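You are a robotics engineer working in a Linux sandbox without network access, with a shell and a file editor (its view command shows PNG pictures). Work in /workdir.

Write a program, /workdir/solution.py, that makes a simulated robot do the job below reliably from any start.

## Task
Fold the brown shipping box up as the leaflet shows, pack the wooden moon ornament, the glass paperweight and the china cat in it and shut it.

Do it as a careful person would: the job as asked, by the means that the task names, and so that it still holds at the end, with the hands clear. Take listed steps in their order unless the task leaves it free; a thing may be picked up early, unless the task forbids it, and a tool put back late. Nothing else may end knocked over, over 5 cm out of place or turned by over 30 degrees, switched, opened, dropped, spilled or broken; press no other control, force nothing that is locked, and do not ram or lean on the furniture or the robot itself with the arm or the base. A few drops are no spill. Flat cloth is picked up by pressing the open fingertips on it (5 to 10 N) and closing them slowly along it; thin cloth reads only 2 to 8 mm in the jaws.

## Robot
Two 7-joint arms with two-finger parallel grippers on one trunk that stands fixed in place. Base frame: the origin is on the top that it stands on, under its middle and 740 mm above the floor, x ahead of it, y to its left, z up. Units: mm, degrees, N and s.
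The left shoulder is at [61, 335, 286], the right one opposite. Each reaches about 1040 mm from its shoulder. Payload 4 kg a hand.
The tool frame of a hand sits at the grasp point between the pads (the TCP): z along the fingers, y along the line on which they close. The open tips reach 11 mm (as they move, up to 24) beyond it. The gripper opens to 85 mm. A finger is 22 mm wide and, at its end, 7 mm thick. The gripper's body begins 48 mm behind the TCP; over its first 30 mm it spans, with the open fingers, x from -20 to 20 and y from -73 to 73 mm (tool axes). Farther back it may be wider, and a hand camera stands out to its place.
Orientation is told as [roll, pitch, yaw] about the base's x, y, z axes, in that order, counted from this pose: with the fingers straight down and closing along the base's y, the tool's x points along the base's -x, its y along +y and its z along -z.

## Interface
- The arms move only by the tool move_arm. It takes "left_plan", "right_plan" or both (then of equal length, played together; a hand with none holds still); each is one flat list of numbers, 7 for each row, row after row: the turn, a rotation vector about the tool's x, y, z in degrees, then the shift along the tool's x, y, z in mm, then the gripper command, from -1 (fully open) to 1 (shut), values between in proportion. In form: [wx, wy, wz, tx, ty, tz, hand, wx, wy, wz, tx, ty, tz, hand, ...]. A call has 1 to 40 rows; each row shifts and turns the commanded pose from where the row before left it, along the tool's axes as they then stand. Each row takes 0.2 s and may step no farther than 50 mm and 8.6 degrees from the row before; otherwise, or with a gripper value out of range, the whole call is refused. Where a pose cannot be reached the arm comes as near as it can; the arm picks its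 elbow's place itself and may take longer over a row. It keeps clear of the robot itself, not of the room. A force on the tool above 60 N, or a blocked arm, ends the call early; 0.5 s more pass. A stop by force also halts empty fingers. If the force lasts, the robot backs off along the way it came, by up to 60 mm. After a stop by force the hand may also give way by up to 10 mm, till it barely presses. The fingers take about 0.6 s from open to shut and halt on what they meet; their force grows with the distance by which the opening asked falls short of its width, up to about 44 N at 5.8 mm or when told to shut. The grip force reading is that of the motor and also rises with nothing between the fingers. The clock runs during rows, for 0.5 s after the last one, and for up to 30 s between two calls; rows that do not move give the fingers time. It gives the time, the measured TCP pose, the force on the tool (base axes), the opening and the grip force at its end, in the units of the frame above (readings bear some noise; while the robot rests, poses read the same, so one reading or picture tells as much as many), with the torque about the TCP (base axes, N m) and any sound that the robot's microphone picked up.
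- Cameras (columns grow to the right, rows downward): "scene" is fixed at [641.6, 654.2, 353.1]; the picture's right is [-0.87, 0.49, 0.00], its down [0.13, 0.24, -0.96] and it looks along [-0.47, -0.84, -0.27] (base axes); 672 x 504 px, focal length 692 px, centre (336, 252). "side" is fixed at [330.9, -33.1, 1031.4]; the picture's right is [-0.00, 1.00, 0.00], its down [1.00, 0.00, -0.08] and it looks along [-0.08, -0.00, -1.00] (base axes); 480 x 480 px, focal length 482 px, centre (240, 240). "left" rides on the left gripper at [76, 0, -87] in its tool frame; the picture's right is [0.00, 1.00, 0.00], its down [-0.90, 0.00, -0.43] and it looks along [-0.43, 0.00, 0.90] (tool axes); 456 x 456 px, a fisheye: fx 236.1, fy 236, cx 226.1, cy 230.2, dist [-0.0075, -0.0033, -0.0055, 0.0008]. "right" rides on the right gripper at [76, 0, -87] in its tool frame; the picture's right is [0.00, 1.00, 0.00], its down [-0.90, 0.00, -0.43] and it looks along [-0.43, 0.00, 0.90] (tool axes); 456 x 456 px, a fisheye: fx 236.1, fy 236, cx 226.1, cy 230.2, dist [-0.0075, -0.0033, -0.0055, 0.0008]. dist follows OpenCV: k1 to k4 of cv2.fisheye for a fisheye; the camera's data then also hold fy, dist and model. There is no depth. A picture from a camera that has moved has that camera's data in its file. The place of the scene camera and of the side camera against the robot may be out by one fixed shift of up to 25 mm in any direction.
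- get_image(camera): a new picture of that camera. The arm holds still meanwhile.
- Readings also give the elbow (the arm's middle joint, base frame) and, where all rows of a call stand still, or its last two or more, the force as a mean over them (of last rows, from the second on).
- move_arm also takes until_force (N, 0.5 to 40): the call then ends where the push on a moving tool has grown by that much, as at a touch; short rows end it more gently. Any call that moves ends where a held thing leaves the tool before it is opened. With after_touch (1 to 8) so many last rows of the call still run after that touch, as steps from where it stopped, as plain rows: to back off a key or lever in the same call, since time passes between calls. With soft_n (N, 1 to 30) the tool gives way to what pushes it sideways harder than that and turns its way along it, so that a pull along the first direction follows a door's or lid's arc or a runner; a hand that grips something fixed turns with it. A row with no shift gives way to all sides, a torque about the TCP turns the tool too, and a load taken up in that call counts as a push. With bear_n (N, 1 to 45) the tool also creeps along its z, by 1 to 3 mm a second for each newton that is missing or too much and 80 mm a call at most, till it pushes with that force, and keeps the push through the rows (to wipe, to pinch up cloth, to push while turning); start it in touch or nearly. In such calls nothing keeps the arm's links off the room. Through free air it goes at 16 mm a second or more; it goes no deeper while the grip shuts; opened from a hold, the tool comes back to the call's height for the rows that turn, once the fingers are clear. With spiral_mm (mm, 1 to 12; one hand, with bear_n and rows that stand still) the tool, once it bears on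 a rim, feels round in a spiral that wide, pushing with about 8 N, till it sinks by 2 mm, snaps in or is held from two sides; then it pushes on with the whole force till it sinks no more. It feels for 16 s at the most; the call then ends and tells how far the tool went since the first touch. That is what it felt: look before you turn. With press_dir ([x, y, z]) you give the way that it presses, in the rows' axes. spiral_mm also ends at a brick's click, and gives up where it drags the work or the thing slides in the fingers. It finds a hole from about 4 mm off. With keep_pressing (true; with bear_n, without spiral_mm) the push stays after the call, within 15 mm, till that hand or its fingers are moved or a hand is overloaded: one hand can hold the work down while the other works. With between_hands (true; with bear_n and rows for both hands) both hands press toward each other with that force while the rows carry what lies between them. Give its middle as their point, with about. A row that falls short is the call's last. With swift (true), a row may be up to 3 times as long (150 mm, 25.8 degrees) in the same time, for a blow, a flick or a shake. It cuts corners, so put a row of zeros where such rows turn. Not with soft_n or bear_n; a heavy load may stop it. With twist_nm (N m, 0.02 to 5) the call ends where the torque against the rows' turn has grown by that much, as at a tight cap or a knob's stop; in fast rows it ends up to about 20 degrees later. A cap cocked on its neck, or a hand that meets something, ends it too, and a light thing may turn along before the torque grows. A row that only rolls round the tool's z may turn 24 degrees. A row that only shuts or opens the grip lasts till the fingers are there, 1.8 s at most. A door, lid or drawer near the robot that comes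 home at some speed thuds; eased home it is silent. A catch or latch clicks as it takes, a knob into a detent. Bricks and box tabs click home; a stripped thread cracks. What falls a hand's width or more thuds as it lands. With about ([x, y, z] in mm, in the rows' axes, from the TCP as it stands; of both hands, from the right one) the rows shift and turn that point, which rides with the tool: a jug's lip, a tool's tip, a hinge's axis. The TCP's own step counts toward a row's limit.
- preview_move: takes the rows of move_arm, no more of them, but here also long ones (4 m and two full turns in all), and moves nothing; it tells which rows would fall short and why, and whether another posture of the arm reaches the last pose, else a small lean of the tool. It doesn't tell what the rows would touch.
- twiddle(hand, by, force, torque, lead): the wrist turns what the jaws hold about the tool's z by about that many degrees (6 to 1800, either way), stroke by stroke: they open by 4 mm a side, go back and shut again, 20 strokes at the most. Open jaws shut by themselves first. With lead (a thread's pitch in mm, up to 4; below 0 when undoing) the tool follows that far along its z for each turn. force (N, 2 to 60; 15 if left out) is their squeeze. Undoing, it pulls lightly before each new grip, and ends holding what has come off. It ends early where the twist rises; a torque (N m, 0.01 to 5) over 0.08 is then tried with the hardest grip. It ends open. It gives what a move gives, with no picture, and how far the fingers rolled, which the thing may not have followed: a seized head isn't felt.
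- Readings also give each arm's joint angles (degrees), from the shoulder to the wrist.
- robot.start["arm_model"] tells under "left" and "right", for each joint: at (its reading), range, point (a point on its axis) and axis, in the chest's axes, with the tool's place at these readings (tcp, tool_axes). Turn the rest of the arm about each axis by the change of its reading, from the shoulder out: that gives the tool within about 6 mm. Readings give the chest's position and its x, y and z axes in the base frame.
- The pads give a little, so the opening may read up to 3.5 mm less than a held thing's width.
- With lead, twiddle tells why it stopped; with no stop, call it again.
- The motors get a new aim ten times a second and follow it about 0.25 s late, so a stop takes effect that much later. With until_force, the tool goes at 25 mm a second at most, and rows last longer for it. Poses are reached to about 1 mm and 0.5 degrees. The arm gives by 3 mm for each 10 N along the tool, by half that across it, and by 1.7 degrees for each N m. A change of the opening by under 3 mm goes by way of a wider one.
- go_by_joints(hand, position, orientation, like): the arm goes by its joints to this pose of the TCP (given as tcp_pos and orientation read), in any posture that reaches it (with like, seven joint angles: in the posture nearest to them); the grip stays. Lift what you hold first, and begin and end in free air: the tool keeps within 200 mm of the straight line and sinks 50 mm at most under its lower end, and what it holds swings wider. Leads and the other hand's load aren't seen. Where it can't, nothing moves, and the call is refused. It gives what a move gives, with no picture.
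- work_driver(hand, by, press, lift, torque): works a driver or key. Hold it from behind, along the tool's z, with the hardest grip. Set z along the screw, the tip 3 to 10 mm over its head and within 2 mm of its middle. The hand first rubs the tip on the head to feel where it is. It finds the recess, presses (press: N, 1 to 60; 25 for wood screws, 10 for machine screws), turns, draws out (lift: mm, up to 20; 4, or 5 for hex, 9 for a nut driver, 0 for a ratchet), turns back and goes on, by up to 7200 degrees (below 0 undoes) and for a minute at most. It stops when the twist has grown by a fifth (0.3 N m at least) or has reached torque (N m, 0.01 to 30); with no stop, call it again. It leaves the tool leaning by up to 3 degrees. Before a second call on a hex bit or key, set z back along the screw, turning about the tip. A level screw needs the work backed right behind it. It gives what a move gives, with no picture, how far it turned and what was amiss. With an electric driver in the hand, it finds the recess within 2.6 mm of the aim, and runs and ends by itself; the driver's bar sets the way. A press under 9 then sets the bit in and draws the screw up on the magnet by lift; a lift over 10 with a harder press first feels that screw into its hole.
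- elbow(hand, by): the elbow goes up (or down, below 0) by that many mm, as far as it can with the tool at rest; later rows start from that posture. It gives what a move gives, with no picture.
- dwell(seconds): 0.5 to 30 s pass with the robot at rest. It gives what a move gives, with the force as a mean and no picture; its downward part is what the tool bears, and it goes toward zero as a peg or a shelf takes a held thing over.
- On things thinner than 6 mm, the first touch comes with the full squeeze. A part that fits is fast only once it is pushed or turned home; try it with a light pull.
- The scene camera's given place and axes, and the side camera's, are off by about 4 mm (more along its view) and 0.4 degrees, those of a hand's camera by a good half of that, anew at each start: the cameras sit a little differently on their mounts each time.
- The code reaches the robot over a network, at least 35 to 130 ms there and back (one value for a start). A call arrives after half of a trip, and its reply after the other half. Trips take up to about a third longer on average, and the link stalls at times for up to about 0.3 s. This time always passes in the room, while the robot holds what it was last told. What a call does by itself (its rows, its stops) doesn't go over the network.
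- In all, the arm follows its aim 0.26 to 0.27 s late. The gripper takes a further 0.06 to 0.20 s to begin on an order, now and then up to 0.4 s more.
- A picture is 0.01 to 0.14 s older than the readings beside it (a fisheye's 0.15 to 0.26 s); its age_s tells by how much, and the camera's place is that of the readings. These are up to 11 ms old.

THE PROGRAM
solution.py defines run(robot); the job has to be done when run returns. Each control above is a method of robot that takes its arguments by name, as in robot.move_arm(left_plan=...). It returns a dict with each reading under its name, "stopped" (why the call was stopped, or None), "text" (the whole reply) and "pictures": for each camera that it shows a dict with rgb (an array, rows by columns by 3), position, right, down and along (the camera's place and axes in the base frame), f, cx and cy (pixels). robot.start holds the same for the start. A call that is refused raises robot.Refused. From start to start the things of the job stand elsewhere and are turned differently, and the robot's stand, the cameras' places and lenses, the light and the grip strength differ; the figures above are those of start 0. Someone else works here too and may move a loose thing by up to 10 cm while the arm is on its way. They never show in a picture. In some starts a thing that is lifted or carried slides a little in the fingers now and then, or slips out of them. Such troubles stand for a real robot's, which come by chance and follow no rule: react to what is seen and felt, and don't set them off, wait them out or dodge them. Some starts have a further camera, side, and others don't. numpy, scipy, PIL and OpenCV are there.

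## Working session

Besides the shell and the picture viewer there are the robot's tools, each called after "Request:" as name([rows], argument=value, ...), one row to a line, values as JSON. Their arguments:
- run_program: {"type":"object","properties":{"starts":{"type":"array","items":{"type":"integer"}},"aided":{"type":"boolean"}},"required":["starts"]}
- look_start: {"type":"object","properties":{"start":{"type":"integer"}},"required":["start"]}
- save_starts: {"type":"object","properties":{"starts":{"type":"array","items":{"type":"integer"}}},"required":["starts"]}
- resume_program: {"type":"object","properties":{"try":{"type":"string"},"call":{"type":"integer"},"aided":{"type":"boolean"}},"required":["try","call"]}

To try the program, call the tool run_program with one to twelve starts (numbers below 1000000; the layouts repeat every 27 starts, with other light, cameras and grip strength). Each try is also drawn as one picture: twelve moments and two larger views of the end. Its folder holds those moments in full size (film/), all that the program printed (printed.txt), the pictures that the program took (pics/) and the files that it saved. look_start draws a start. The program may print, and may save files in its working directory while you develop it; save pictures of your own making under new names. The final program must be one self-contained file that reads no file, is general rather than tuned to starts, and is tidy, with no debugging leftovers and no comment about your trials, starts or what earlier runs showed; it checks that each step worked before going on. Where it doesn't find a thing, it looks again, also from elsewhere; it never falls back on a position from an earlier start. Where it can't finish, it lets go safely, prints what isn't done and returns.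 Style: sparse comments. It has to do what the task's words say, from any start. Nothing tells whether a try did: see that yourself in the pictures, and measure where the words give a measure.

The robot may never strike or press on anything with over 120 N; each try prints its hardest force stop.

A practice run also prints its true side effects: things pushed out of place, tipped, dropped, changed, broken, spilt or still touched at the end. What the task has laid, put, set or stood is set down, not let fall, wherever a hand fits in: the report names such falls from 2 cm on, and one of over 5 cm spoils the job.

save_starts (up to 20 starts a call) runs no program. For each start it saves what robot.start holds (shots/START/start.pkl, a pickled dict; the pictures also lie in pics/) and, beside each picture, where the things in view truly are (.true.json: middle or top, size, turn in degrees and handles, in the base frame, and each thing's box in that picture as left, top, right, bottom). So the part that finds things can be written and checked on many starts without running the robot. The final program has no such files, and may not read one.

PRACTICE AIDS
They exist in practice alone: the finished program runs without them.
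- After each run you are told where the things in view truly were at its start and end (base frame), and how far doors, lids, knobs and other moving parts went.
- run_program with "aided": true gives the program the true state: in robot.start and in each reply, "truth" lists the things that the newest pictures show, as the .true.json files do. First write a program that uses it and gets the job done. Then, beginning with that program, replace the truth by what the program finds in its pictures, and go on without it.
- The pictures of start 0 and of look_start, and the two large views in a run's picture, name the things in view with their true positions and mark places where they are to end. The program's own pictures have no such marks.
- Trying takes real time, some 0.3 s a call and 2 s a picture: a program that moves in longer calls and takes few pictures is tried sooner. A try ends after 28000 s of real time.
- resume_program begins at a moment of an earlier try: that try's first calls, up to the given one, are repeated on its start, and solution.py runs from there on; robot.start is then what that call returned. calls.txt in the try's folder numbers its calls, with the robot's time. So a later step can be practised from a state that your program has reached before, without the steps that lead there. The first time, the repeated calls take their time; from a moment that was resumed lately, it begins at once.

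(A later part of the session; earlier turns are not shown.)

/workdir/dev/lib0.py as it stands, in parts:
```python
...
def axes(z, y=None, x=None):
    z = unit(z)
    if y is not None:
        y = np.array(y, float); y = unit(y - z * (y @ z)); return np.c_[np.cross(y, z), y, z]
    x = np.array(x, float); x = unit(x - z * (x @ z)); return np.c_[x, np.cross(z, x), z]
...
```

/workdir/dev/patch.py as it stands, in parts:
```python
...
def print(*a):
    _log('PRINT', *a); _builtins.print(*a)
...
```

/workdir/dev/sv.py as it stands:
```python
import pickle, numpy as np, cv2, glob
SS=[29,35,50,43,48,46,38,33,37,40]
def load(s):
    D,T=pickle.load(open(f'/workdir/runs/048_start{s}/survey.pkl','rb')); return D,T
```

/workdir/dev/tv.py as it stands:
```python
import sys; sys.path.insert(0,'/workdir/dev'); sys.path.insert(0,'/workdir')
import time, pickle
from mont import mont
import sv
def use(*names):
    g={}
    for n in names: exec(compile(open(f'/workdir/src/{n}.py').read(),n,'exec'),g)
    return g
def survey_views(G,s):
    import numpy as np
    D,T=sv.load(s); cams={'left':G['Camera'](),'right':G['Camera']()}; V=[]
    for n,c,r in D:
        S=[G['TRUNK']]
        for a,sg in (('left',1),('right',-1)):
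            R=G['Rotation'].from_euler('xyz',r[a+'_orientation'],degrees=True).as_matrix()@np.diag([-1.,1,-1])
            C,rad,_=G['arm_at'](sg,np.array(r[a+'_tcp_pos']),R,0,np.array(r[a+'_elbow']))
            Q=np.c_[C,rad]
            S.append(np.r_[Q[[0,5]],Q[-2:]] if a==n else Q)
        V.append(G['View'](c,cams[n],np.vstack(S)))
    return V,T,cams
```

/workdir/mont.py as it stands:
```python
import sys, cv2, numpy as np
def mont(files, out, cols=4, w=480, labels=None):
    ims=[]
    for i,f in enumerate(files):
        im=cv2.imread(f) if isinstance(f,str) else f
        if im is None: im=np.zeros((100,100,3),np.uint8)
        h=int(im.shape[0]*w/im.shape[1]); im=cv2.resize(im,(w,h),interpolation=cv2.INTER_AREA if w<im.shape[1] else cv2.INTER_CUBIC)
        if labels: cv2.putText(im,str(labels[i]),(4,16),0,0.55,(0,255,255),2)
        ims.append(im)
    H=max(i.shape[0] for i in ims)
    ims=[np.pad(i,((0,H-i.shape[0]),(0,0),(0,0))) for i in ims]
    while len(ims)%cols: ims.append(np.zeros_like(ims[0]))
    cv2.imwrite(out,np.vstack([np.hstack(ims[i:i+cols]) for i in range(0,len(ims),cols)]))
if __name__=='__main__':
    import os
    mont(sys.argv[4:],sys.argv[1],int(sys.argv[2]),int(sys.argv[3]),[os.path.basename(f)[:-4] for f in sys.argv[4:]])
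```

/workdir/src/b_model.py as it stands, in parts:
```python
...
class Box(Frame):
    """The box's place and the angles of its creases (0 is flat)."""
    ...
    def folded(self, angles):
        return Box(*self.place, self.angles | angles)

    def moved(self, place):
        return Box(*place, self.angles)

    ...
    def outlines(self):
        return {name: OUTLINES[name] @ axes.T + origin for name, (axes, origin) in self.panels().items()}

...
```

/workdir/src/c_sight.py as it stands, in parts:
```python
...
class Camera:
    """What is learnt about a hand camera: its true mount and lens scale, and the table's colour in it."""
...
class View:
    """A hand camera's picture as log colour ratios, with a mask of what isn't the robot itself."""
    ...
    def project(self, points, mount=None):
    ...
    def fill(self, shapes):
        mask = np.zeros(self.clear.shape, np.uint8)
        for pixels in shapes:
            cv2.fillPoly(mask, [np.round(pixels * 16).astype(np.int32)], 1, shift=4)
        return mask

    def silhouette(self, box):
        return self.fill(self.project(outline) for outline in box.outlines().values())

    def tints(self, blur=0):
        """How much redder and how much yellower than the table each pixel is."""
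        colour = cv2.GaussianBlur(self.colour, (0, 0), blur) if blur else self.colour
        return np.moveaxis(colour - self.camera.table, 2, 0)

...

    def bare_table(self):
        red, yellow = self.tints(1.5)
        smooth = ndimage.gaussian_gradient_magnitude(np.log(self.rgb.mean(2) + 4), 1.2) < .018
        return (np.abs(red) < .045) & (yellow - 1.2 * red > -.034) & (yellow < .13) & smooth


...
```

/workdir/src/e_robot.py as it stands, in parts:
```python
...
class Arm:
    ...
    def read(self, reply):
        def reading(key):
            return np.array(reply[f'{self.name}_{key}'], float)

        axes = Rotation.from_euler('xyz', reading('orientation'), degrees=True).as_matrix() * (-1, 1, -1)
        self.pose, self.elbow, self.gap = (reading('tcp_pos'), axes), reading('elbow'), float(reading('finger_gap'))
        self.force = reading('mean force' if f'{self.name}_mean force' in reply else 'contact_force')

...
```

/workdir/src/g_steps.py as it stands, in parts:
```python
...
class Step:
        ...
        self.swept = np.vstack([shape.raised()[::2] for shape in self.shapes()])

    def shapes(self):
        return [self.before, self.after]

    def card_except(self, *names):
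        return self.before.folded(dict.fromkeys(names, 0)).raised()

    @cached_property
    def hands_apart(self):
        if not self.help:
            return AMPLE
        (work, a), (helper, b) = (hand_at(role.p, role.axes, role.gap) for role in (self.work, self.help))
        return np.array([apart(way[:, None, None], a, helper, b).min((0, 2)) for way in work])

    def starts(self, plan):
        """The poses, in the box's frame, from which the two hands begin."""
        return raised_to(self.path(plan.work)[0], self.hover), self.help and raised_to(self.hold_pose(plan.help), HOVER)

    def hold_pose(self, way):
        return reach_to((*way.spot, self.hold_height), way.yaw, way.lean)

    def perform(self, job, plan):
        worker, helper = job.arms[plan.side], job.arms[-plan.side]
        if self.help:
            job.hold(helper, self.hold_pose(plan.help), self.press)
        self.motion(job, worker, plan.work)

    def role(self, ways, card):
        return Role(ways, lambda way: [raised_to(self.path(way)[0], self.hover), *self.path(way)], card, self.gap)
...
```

View /workdir/m2.png

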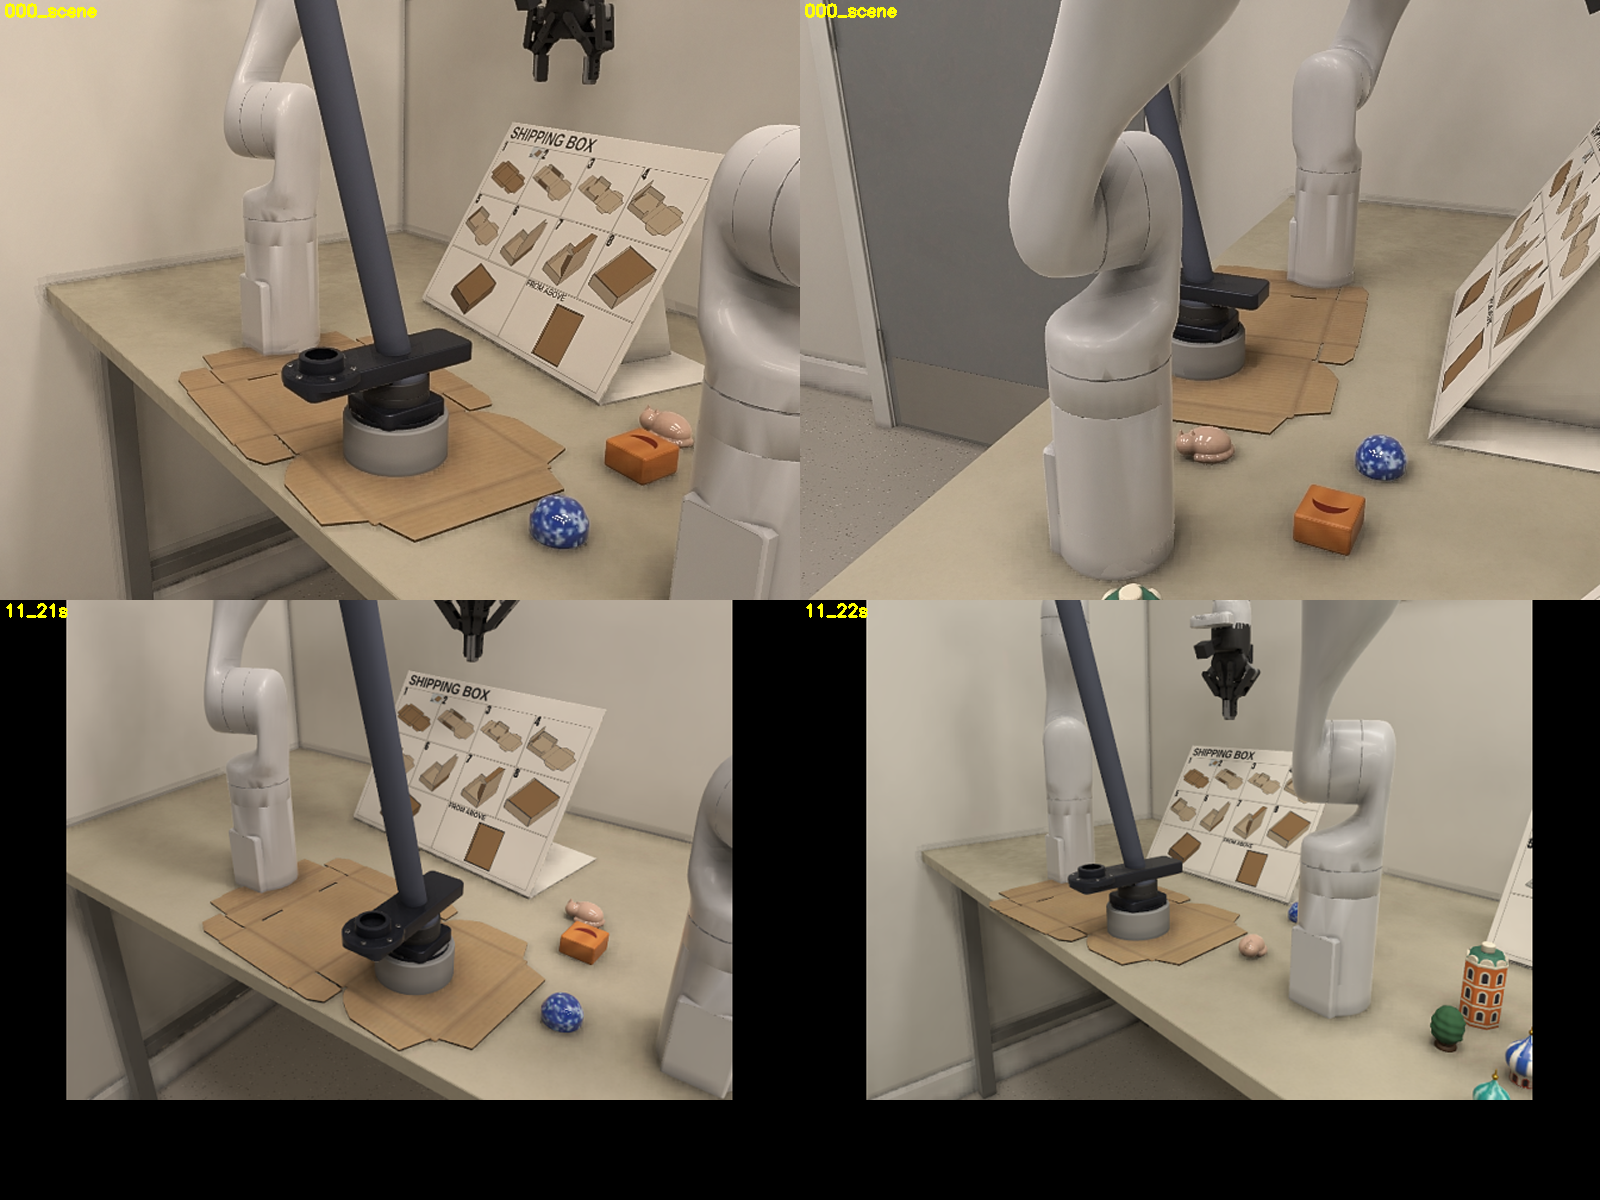

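```bash
cd /workdir/dev; cat > lk.py <<'EOF'
"""python3 lk.py RUN call call ... : looks with the true (green) and believed (red) box"""
from tv import *
import numpy as np, cv2, glob
G=use('a_base','b_model','c_sight','d_room'); globals().update(G)
B='brown shipping box'
LONG={'side+':'right side','side-':'left side','front ear+':'right front ear','front ear-':'left front ear','back ear+':'right back ear','back ear-':'left back ear','front':'front wall','rim':'wall top','inner':'inner wall','back':'back wall','lid':'lid','flap':'lid flap','wing+':'right lid wing','wing-':'left lid wing'}
def true_box(T):
    if B not in T: return None
    return Box(*T[B]['centre'][:2],T[B]['yaw'],{k:T.get(B+' '+n,{}).get('now',0) for k,n in LONG.items()})
def load(run,call):
    D=pickle.load(open(glob.glob(f'/workdir/runs/{run}*/look{int(call):03d}.pkl')[0],'rb')); V=[]
    for pic,name,mount,table,clear in D['pics']:
        pic=dict(pic,rgb=cv2.imdecode(pic['rgb'],1)); c=Camera(); c.mount,c.table=mount,table
        v=View(pic,c,np.array([[0,0,-9000,1.]])); v.clear=np.unpackbits(clear)[:v.clear.size].reshape(v.clear.shape)>0; v.name=name; V.append(v)
    return V,true_box(D['truth']),D['box'] and Box(*D['box'][0],D['box'][1]),D
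def draw(v,boxes=(),k=2):
    im=cv2.resize(v.lens['rgb'][...,::-1],None,fx=k,fy=k,interpolation=cv2.INTER_CUBIC).copy()
    for b,c in boxes:
        if b:
            for o in b.outlines().values():
                for p in v.project(o): cv2.circle(im,tuple(int(x) for x in (p+.5)*k),1,c,-1)
    return im
if __name__=='__main__':
    ims=[];L=[]
    for c in sys.argv[2:]:
        plain=c.endswith('p'); c=c.rstrip('p'); V,t,b,D=load(sys.argv[1],c)
        for v in V: ims.append(draw(v,[] if plain else [(t,(0,255,0)),(b,(0,0,255))])); L.append(f'{c} {v.name}')
    mont(ims,'/workdir/m1.png',min(len(ims),4) if len(ims)!=6 else 3,600 if len(ims) in(3,6) else 470 if len(ims)>2 else 900,L)
EOF
python3 lk.py 049_start40 158p 178p 187p
```

```text
(no output)
```

View /workdir/m1.png

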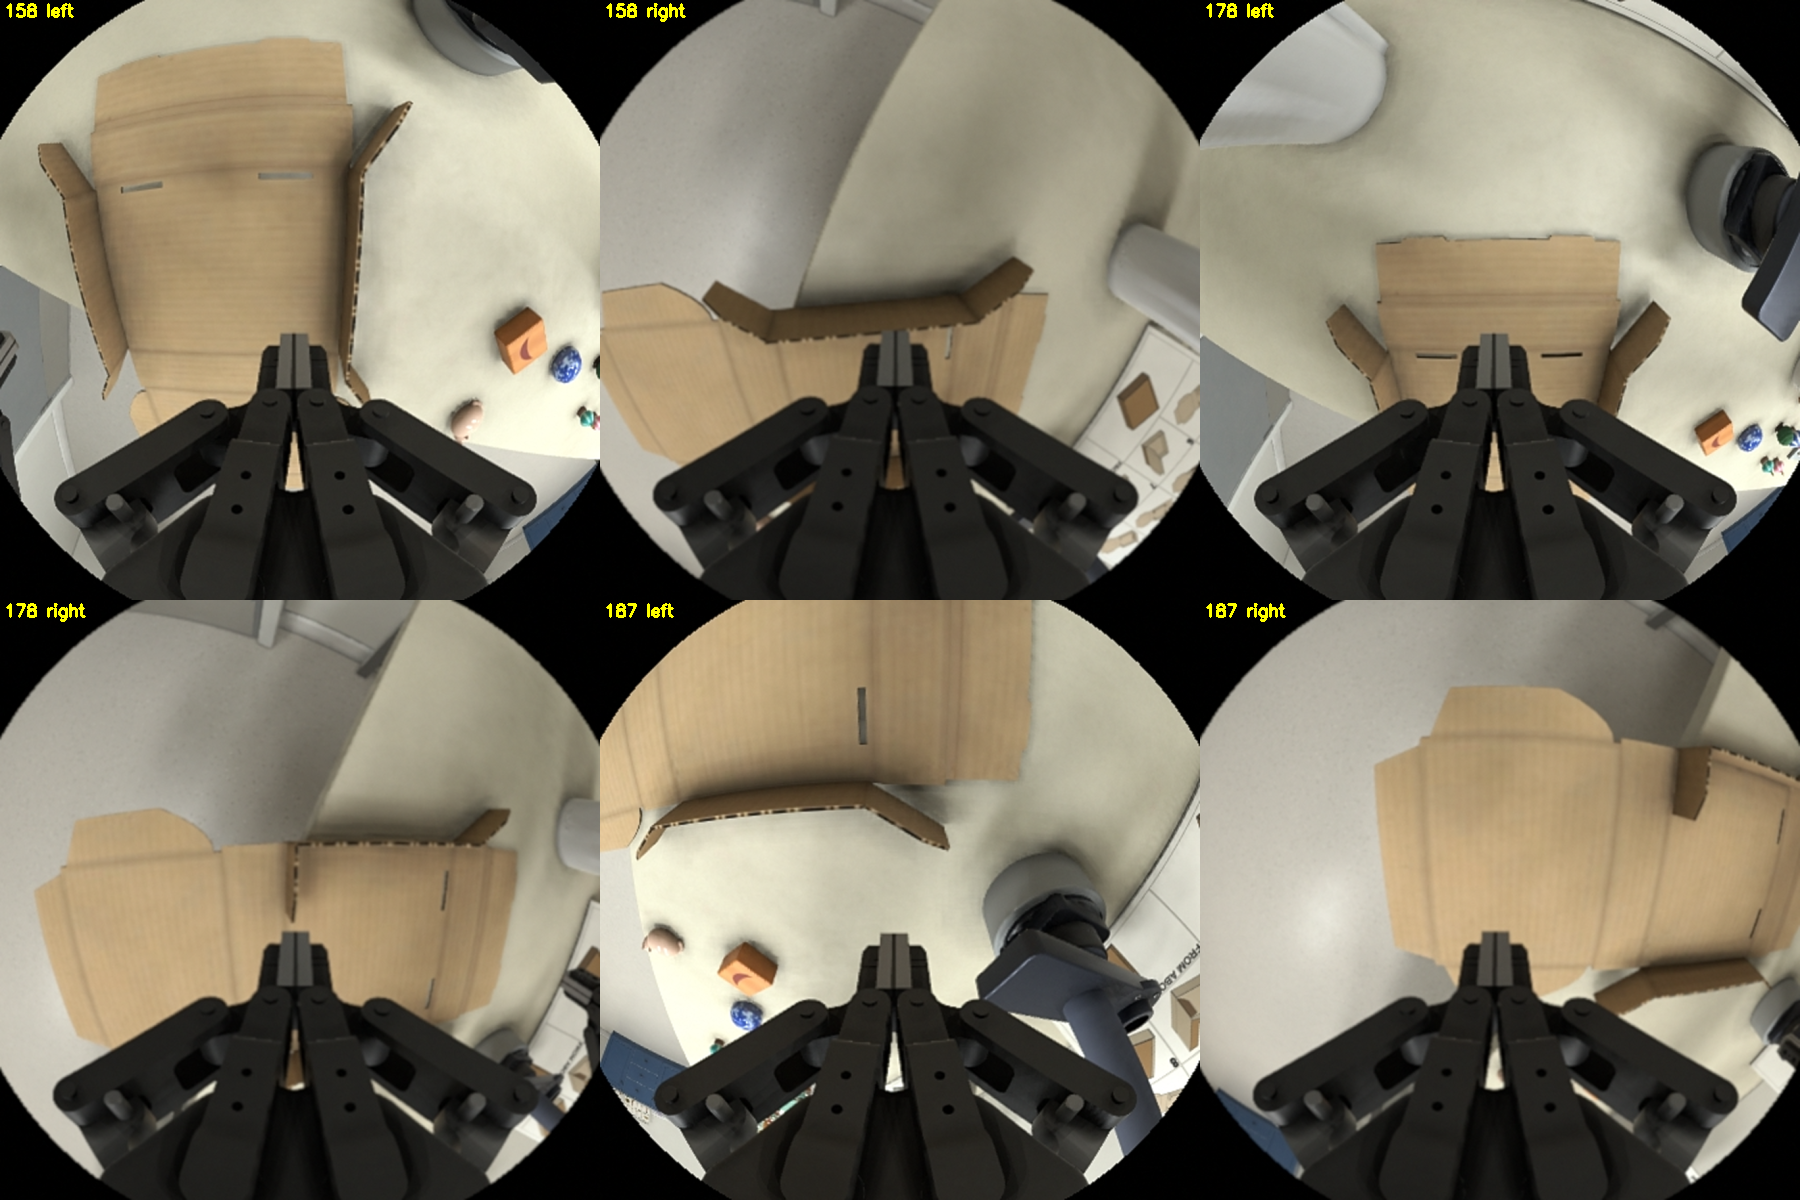

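```bash
cd /workdir; python3 - <<'EOF'
p='src/c_sight.py'; s=open(p).read()
s=s.replace('''    def bare_table(self):''','''    @cached_property
    def evidence(self):
        """For each pixel, how it speaks for card being there, and for that card standing steep and so in shade."""
        card, light = self.card() & self.clear, self.rgb.mean(2)
        shade = np.clip((.78 - light / np.percentile(np.r_[light[card], 128], 80)) * 10, -1, 1)
        return 1. * card - self.clear * (self.tints()[0] < .04), card * shade

    def agreement(self, box):
        """How many pixels speak for the box having this shape."""
        outlines, panels = box.outlines(), box.panels()
        steep = self.fill(self.project(outlines[name]) for name, (axes, _) in panels.items() if abs(axes[2, 2]) < .6)
        return (self.silhouette(box) * self.evidence[0] + cv2.dilate(steep, np.ones((3, 3), np.uint8)) * self.evidence[1]).sum()

    def bare_table(self):''')
open(p,'w').write(s)
EOF
cd dev; cat > t10.py <<'EOF'
from lk import *
np.set_printoptions(precision=0,suppress=True,linewidth=220)
ims=[]
for run,c,panel,rng in (('049_start40',122,'side-',range(0,125,8)),('049_start40',158,'side+',range(0,125,8)),('049_start48',44,'side+',range(0,125,8)),('049_start48',101,'side+',range(0,125,8)),('049_start40',178,'back ear+',range(-50,121,10)),('049_start40',187,'front ear-',range(-50,121,10)),('049_start40',187,'back ear+',range(-50,121,10))):
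    V,t,b,D=load(run,c); t=t.moved(b.place)
    sc=np.array([sum(v.agreement(t.folded({panel:a})) for v in V) for a in rng]); print(c,panel,round(t.angles[panel]),rng[sc.argmax()],sc-sc.max())
    if c in (158,44,187) and len(ims)<6:
        for v in V:
            e1,e2=v.evidence; ims.append(np.dstack([127+e1*100,127-e2*120,127+e2*120]).astype(np.uint8))
mont(ims,'/workdir/m1.png',3,456)
EOF
python3 t10.py
```

```text
122 side- 91 112 [-12754. -13437. -14126. -14428. -14610. -14570. -12572.  -8933.  -7929.  -6428.  -4545.  -2310.   -382.   -379.      0.   -571.]
158 side+ 92 88 [-19283. -19281. -19052. -18463. -17606. -16502. -14189.  -9271.  -7895.  -5372.  -2654.      0.   -691.  -2921.  -5930.  -8992.]
44 side+ 90 96 [-15418. -15160. -14586. -13706. -12719. -11492.  -9993.  -8404.  -7136.  -4897.  -2789.   -722.      0.   -671.  -1269.  -1842.]
101 side+ 81 80 [-12252. -12068. -11644. -10979. -10033.  -8816.  -7339.  -5116.  -3504.  -1953.      0.   -503.  -1470.  -2449.  -3215.  -3771.]
178 back ear+ 88 80 [-774. -723. -657. -569. -540. -504. -673. -681. -666. -635. -560. -415. -224.    0.  -20. -191. -202. -296.]
187 front ear- -33 -30 [-1099.   -97.     0. -1146. -1940. -1889. -1233.  -755.  -733.  -784.  -906. -1037. -1189. -1110.  -982.  -986. -1043. -1082.]
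187 back ear+ 88 80 [-2138. -2059. -1945. -1762. -1554. -1113. -1154. -1096.  -892.  -658.  -408.  -220.   -67.     0.  -154.  -443.  -672.  -832.]
```

View /workdir/m1.png

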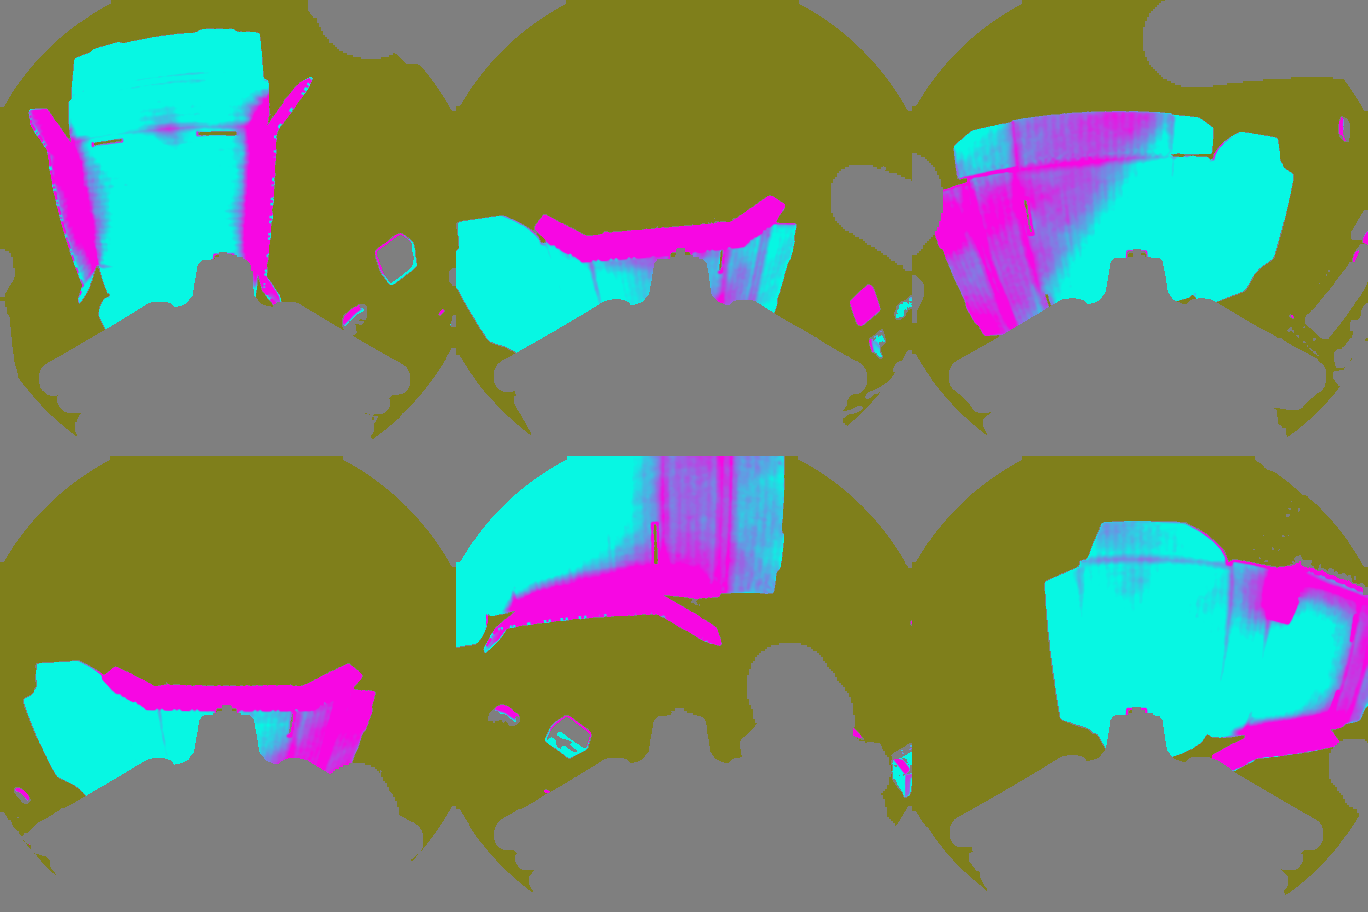

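```bash
cd /workdir; python3 - <<'EOF'
p='src/c_sight.py'; s=open(p).read()
a=s.index('    @cached_property\n    def evidence'); b=s.index('    def bare_table')
s=s[:a]+'''    @cached_property
    def evidence(self):
        """For each pixel, how it speaks for card being there, and for a cut edge being there."""
        sharpness = ndimage.gaussian_gradient_magnitude(np.log(self.rgb.mean(2) + 4), 1.2)
        return self.clear * (1. * self.card() - (self.tints()[0] < .04)), self.clear * np.minimum(sharpness * 60 - 1, 3)

    def agreement(self, box):
        """How many pixels speak for the box having this shape."""
        edges = np.zeros(self.clear.shape, np.uint8)
        for outline in box.outlines().values():
            pixels = np.round(self.project(outline)).astype(np.int32)
            raised = np.minimum(outline[:, 2], np.roll(outline[:, 2], 1)) > 9
            cv2.polylines(edges, np.stack([pixels, np.roll(pixels, 1, 0)], 1)[raised], False, 1, 3)
        return (self.silhouette(box) * self.evidence[0] + edges * self.evidence[1]).sum()

'''+s[b:]
open(p,'w').write(s)
EOF
cd dev; sed -i 's/127-e2\*120,127+e2\*120/127-e2*40,127+e2*40/' t10.py; python3 t10.py
```

```text
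122 side- 91 104 [-12560. -13243. -14868. -15180. -15303. -15129. -14667. -14142. -13234. -11705.  -9429.  -6373.  -1940.      0.  -1844.  -4478.]
158 side+ 92 88 [-15224. -15222. -15842. -15076. -13773. -12342.  -9756.  -7220.  -6761.  -7014.  -5800.      0.  -3517.  -6547.  -8273.  -9158.]
44 side+ 90 96 [-12421. -12163. -12101. -10900.  -9524.  -7777.  -5272.  -3601.  -1529.  -1865.  -3102.  -1701.      0.  -2637.  -3071.  -3453.]
101 side+ 81 80 [-11647. -11463. -10952.  -9840.  -8141.  -6335.  -4412.  -2468.  -2057.  -2088.      0.  -3013.  -3665.  -4027.  -4316.  -4656.]
178 back ear+ 88 90 [-952. -927. -855. -737. -661. -366. -519. -532. -527. -532. -475. -382. -207.  -80.    0. -508. -514. -547.]
187 front ear- -33 -40 [-1354.     0.  -112. -1261. -1789. -1893. -1420. -1269. -1536. -1515. -1612. -1665. -1641. -1525.  -917. -1451. -1305. -1123.]
187 back ear+ 88 80 [-1596. -1574. -1499. -1329. -1146.  -688.  -393.  -581.  -558.  -526.  -426.  -452.  -340.     0.  -142.  -576.  -711.  -706.]
```

```bash
cd /workdir/dev; python3 lk.py 049_start40 122
```

```text
(no output)
```

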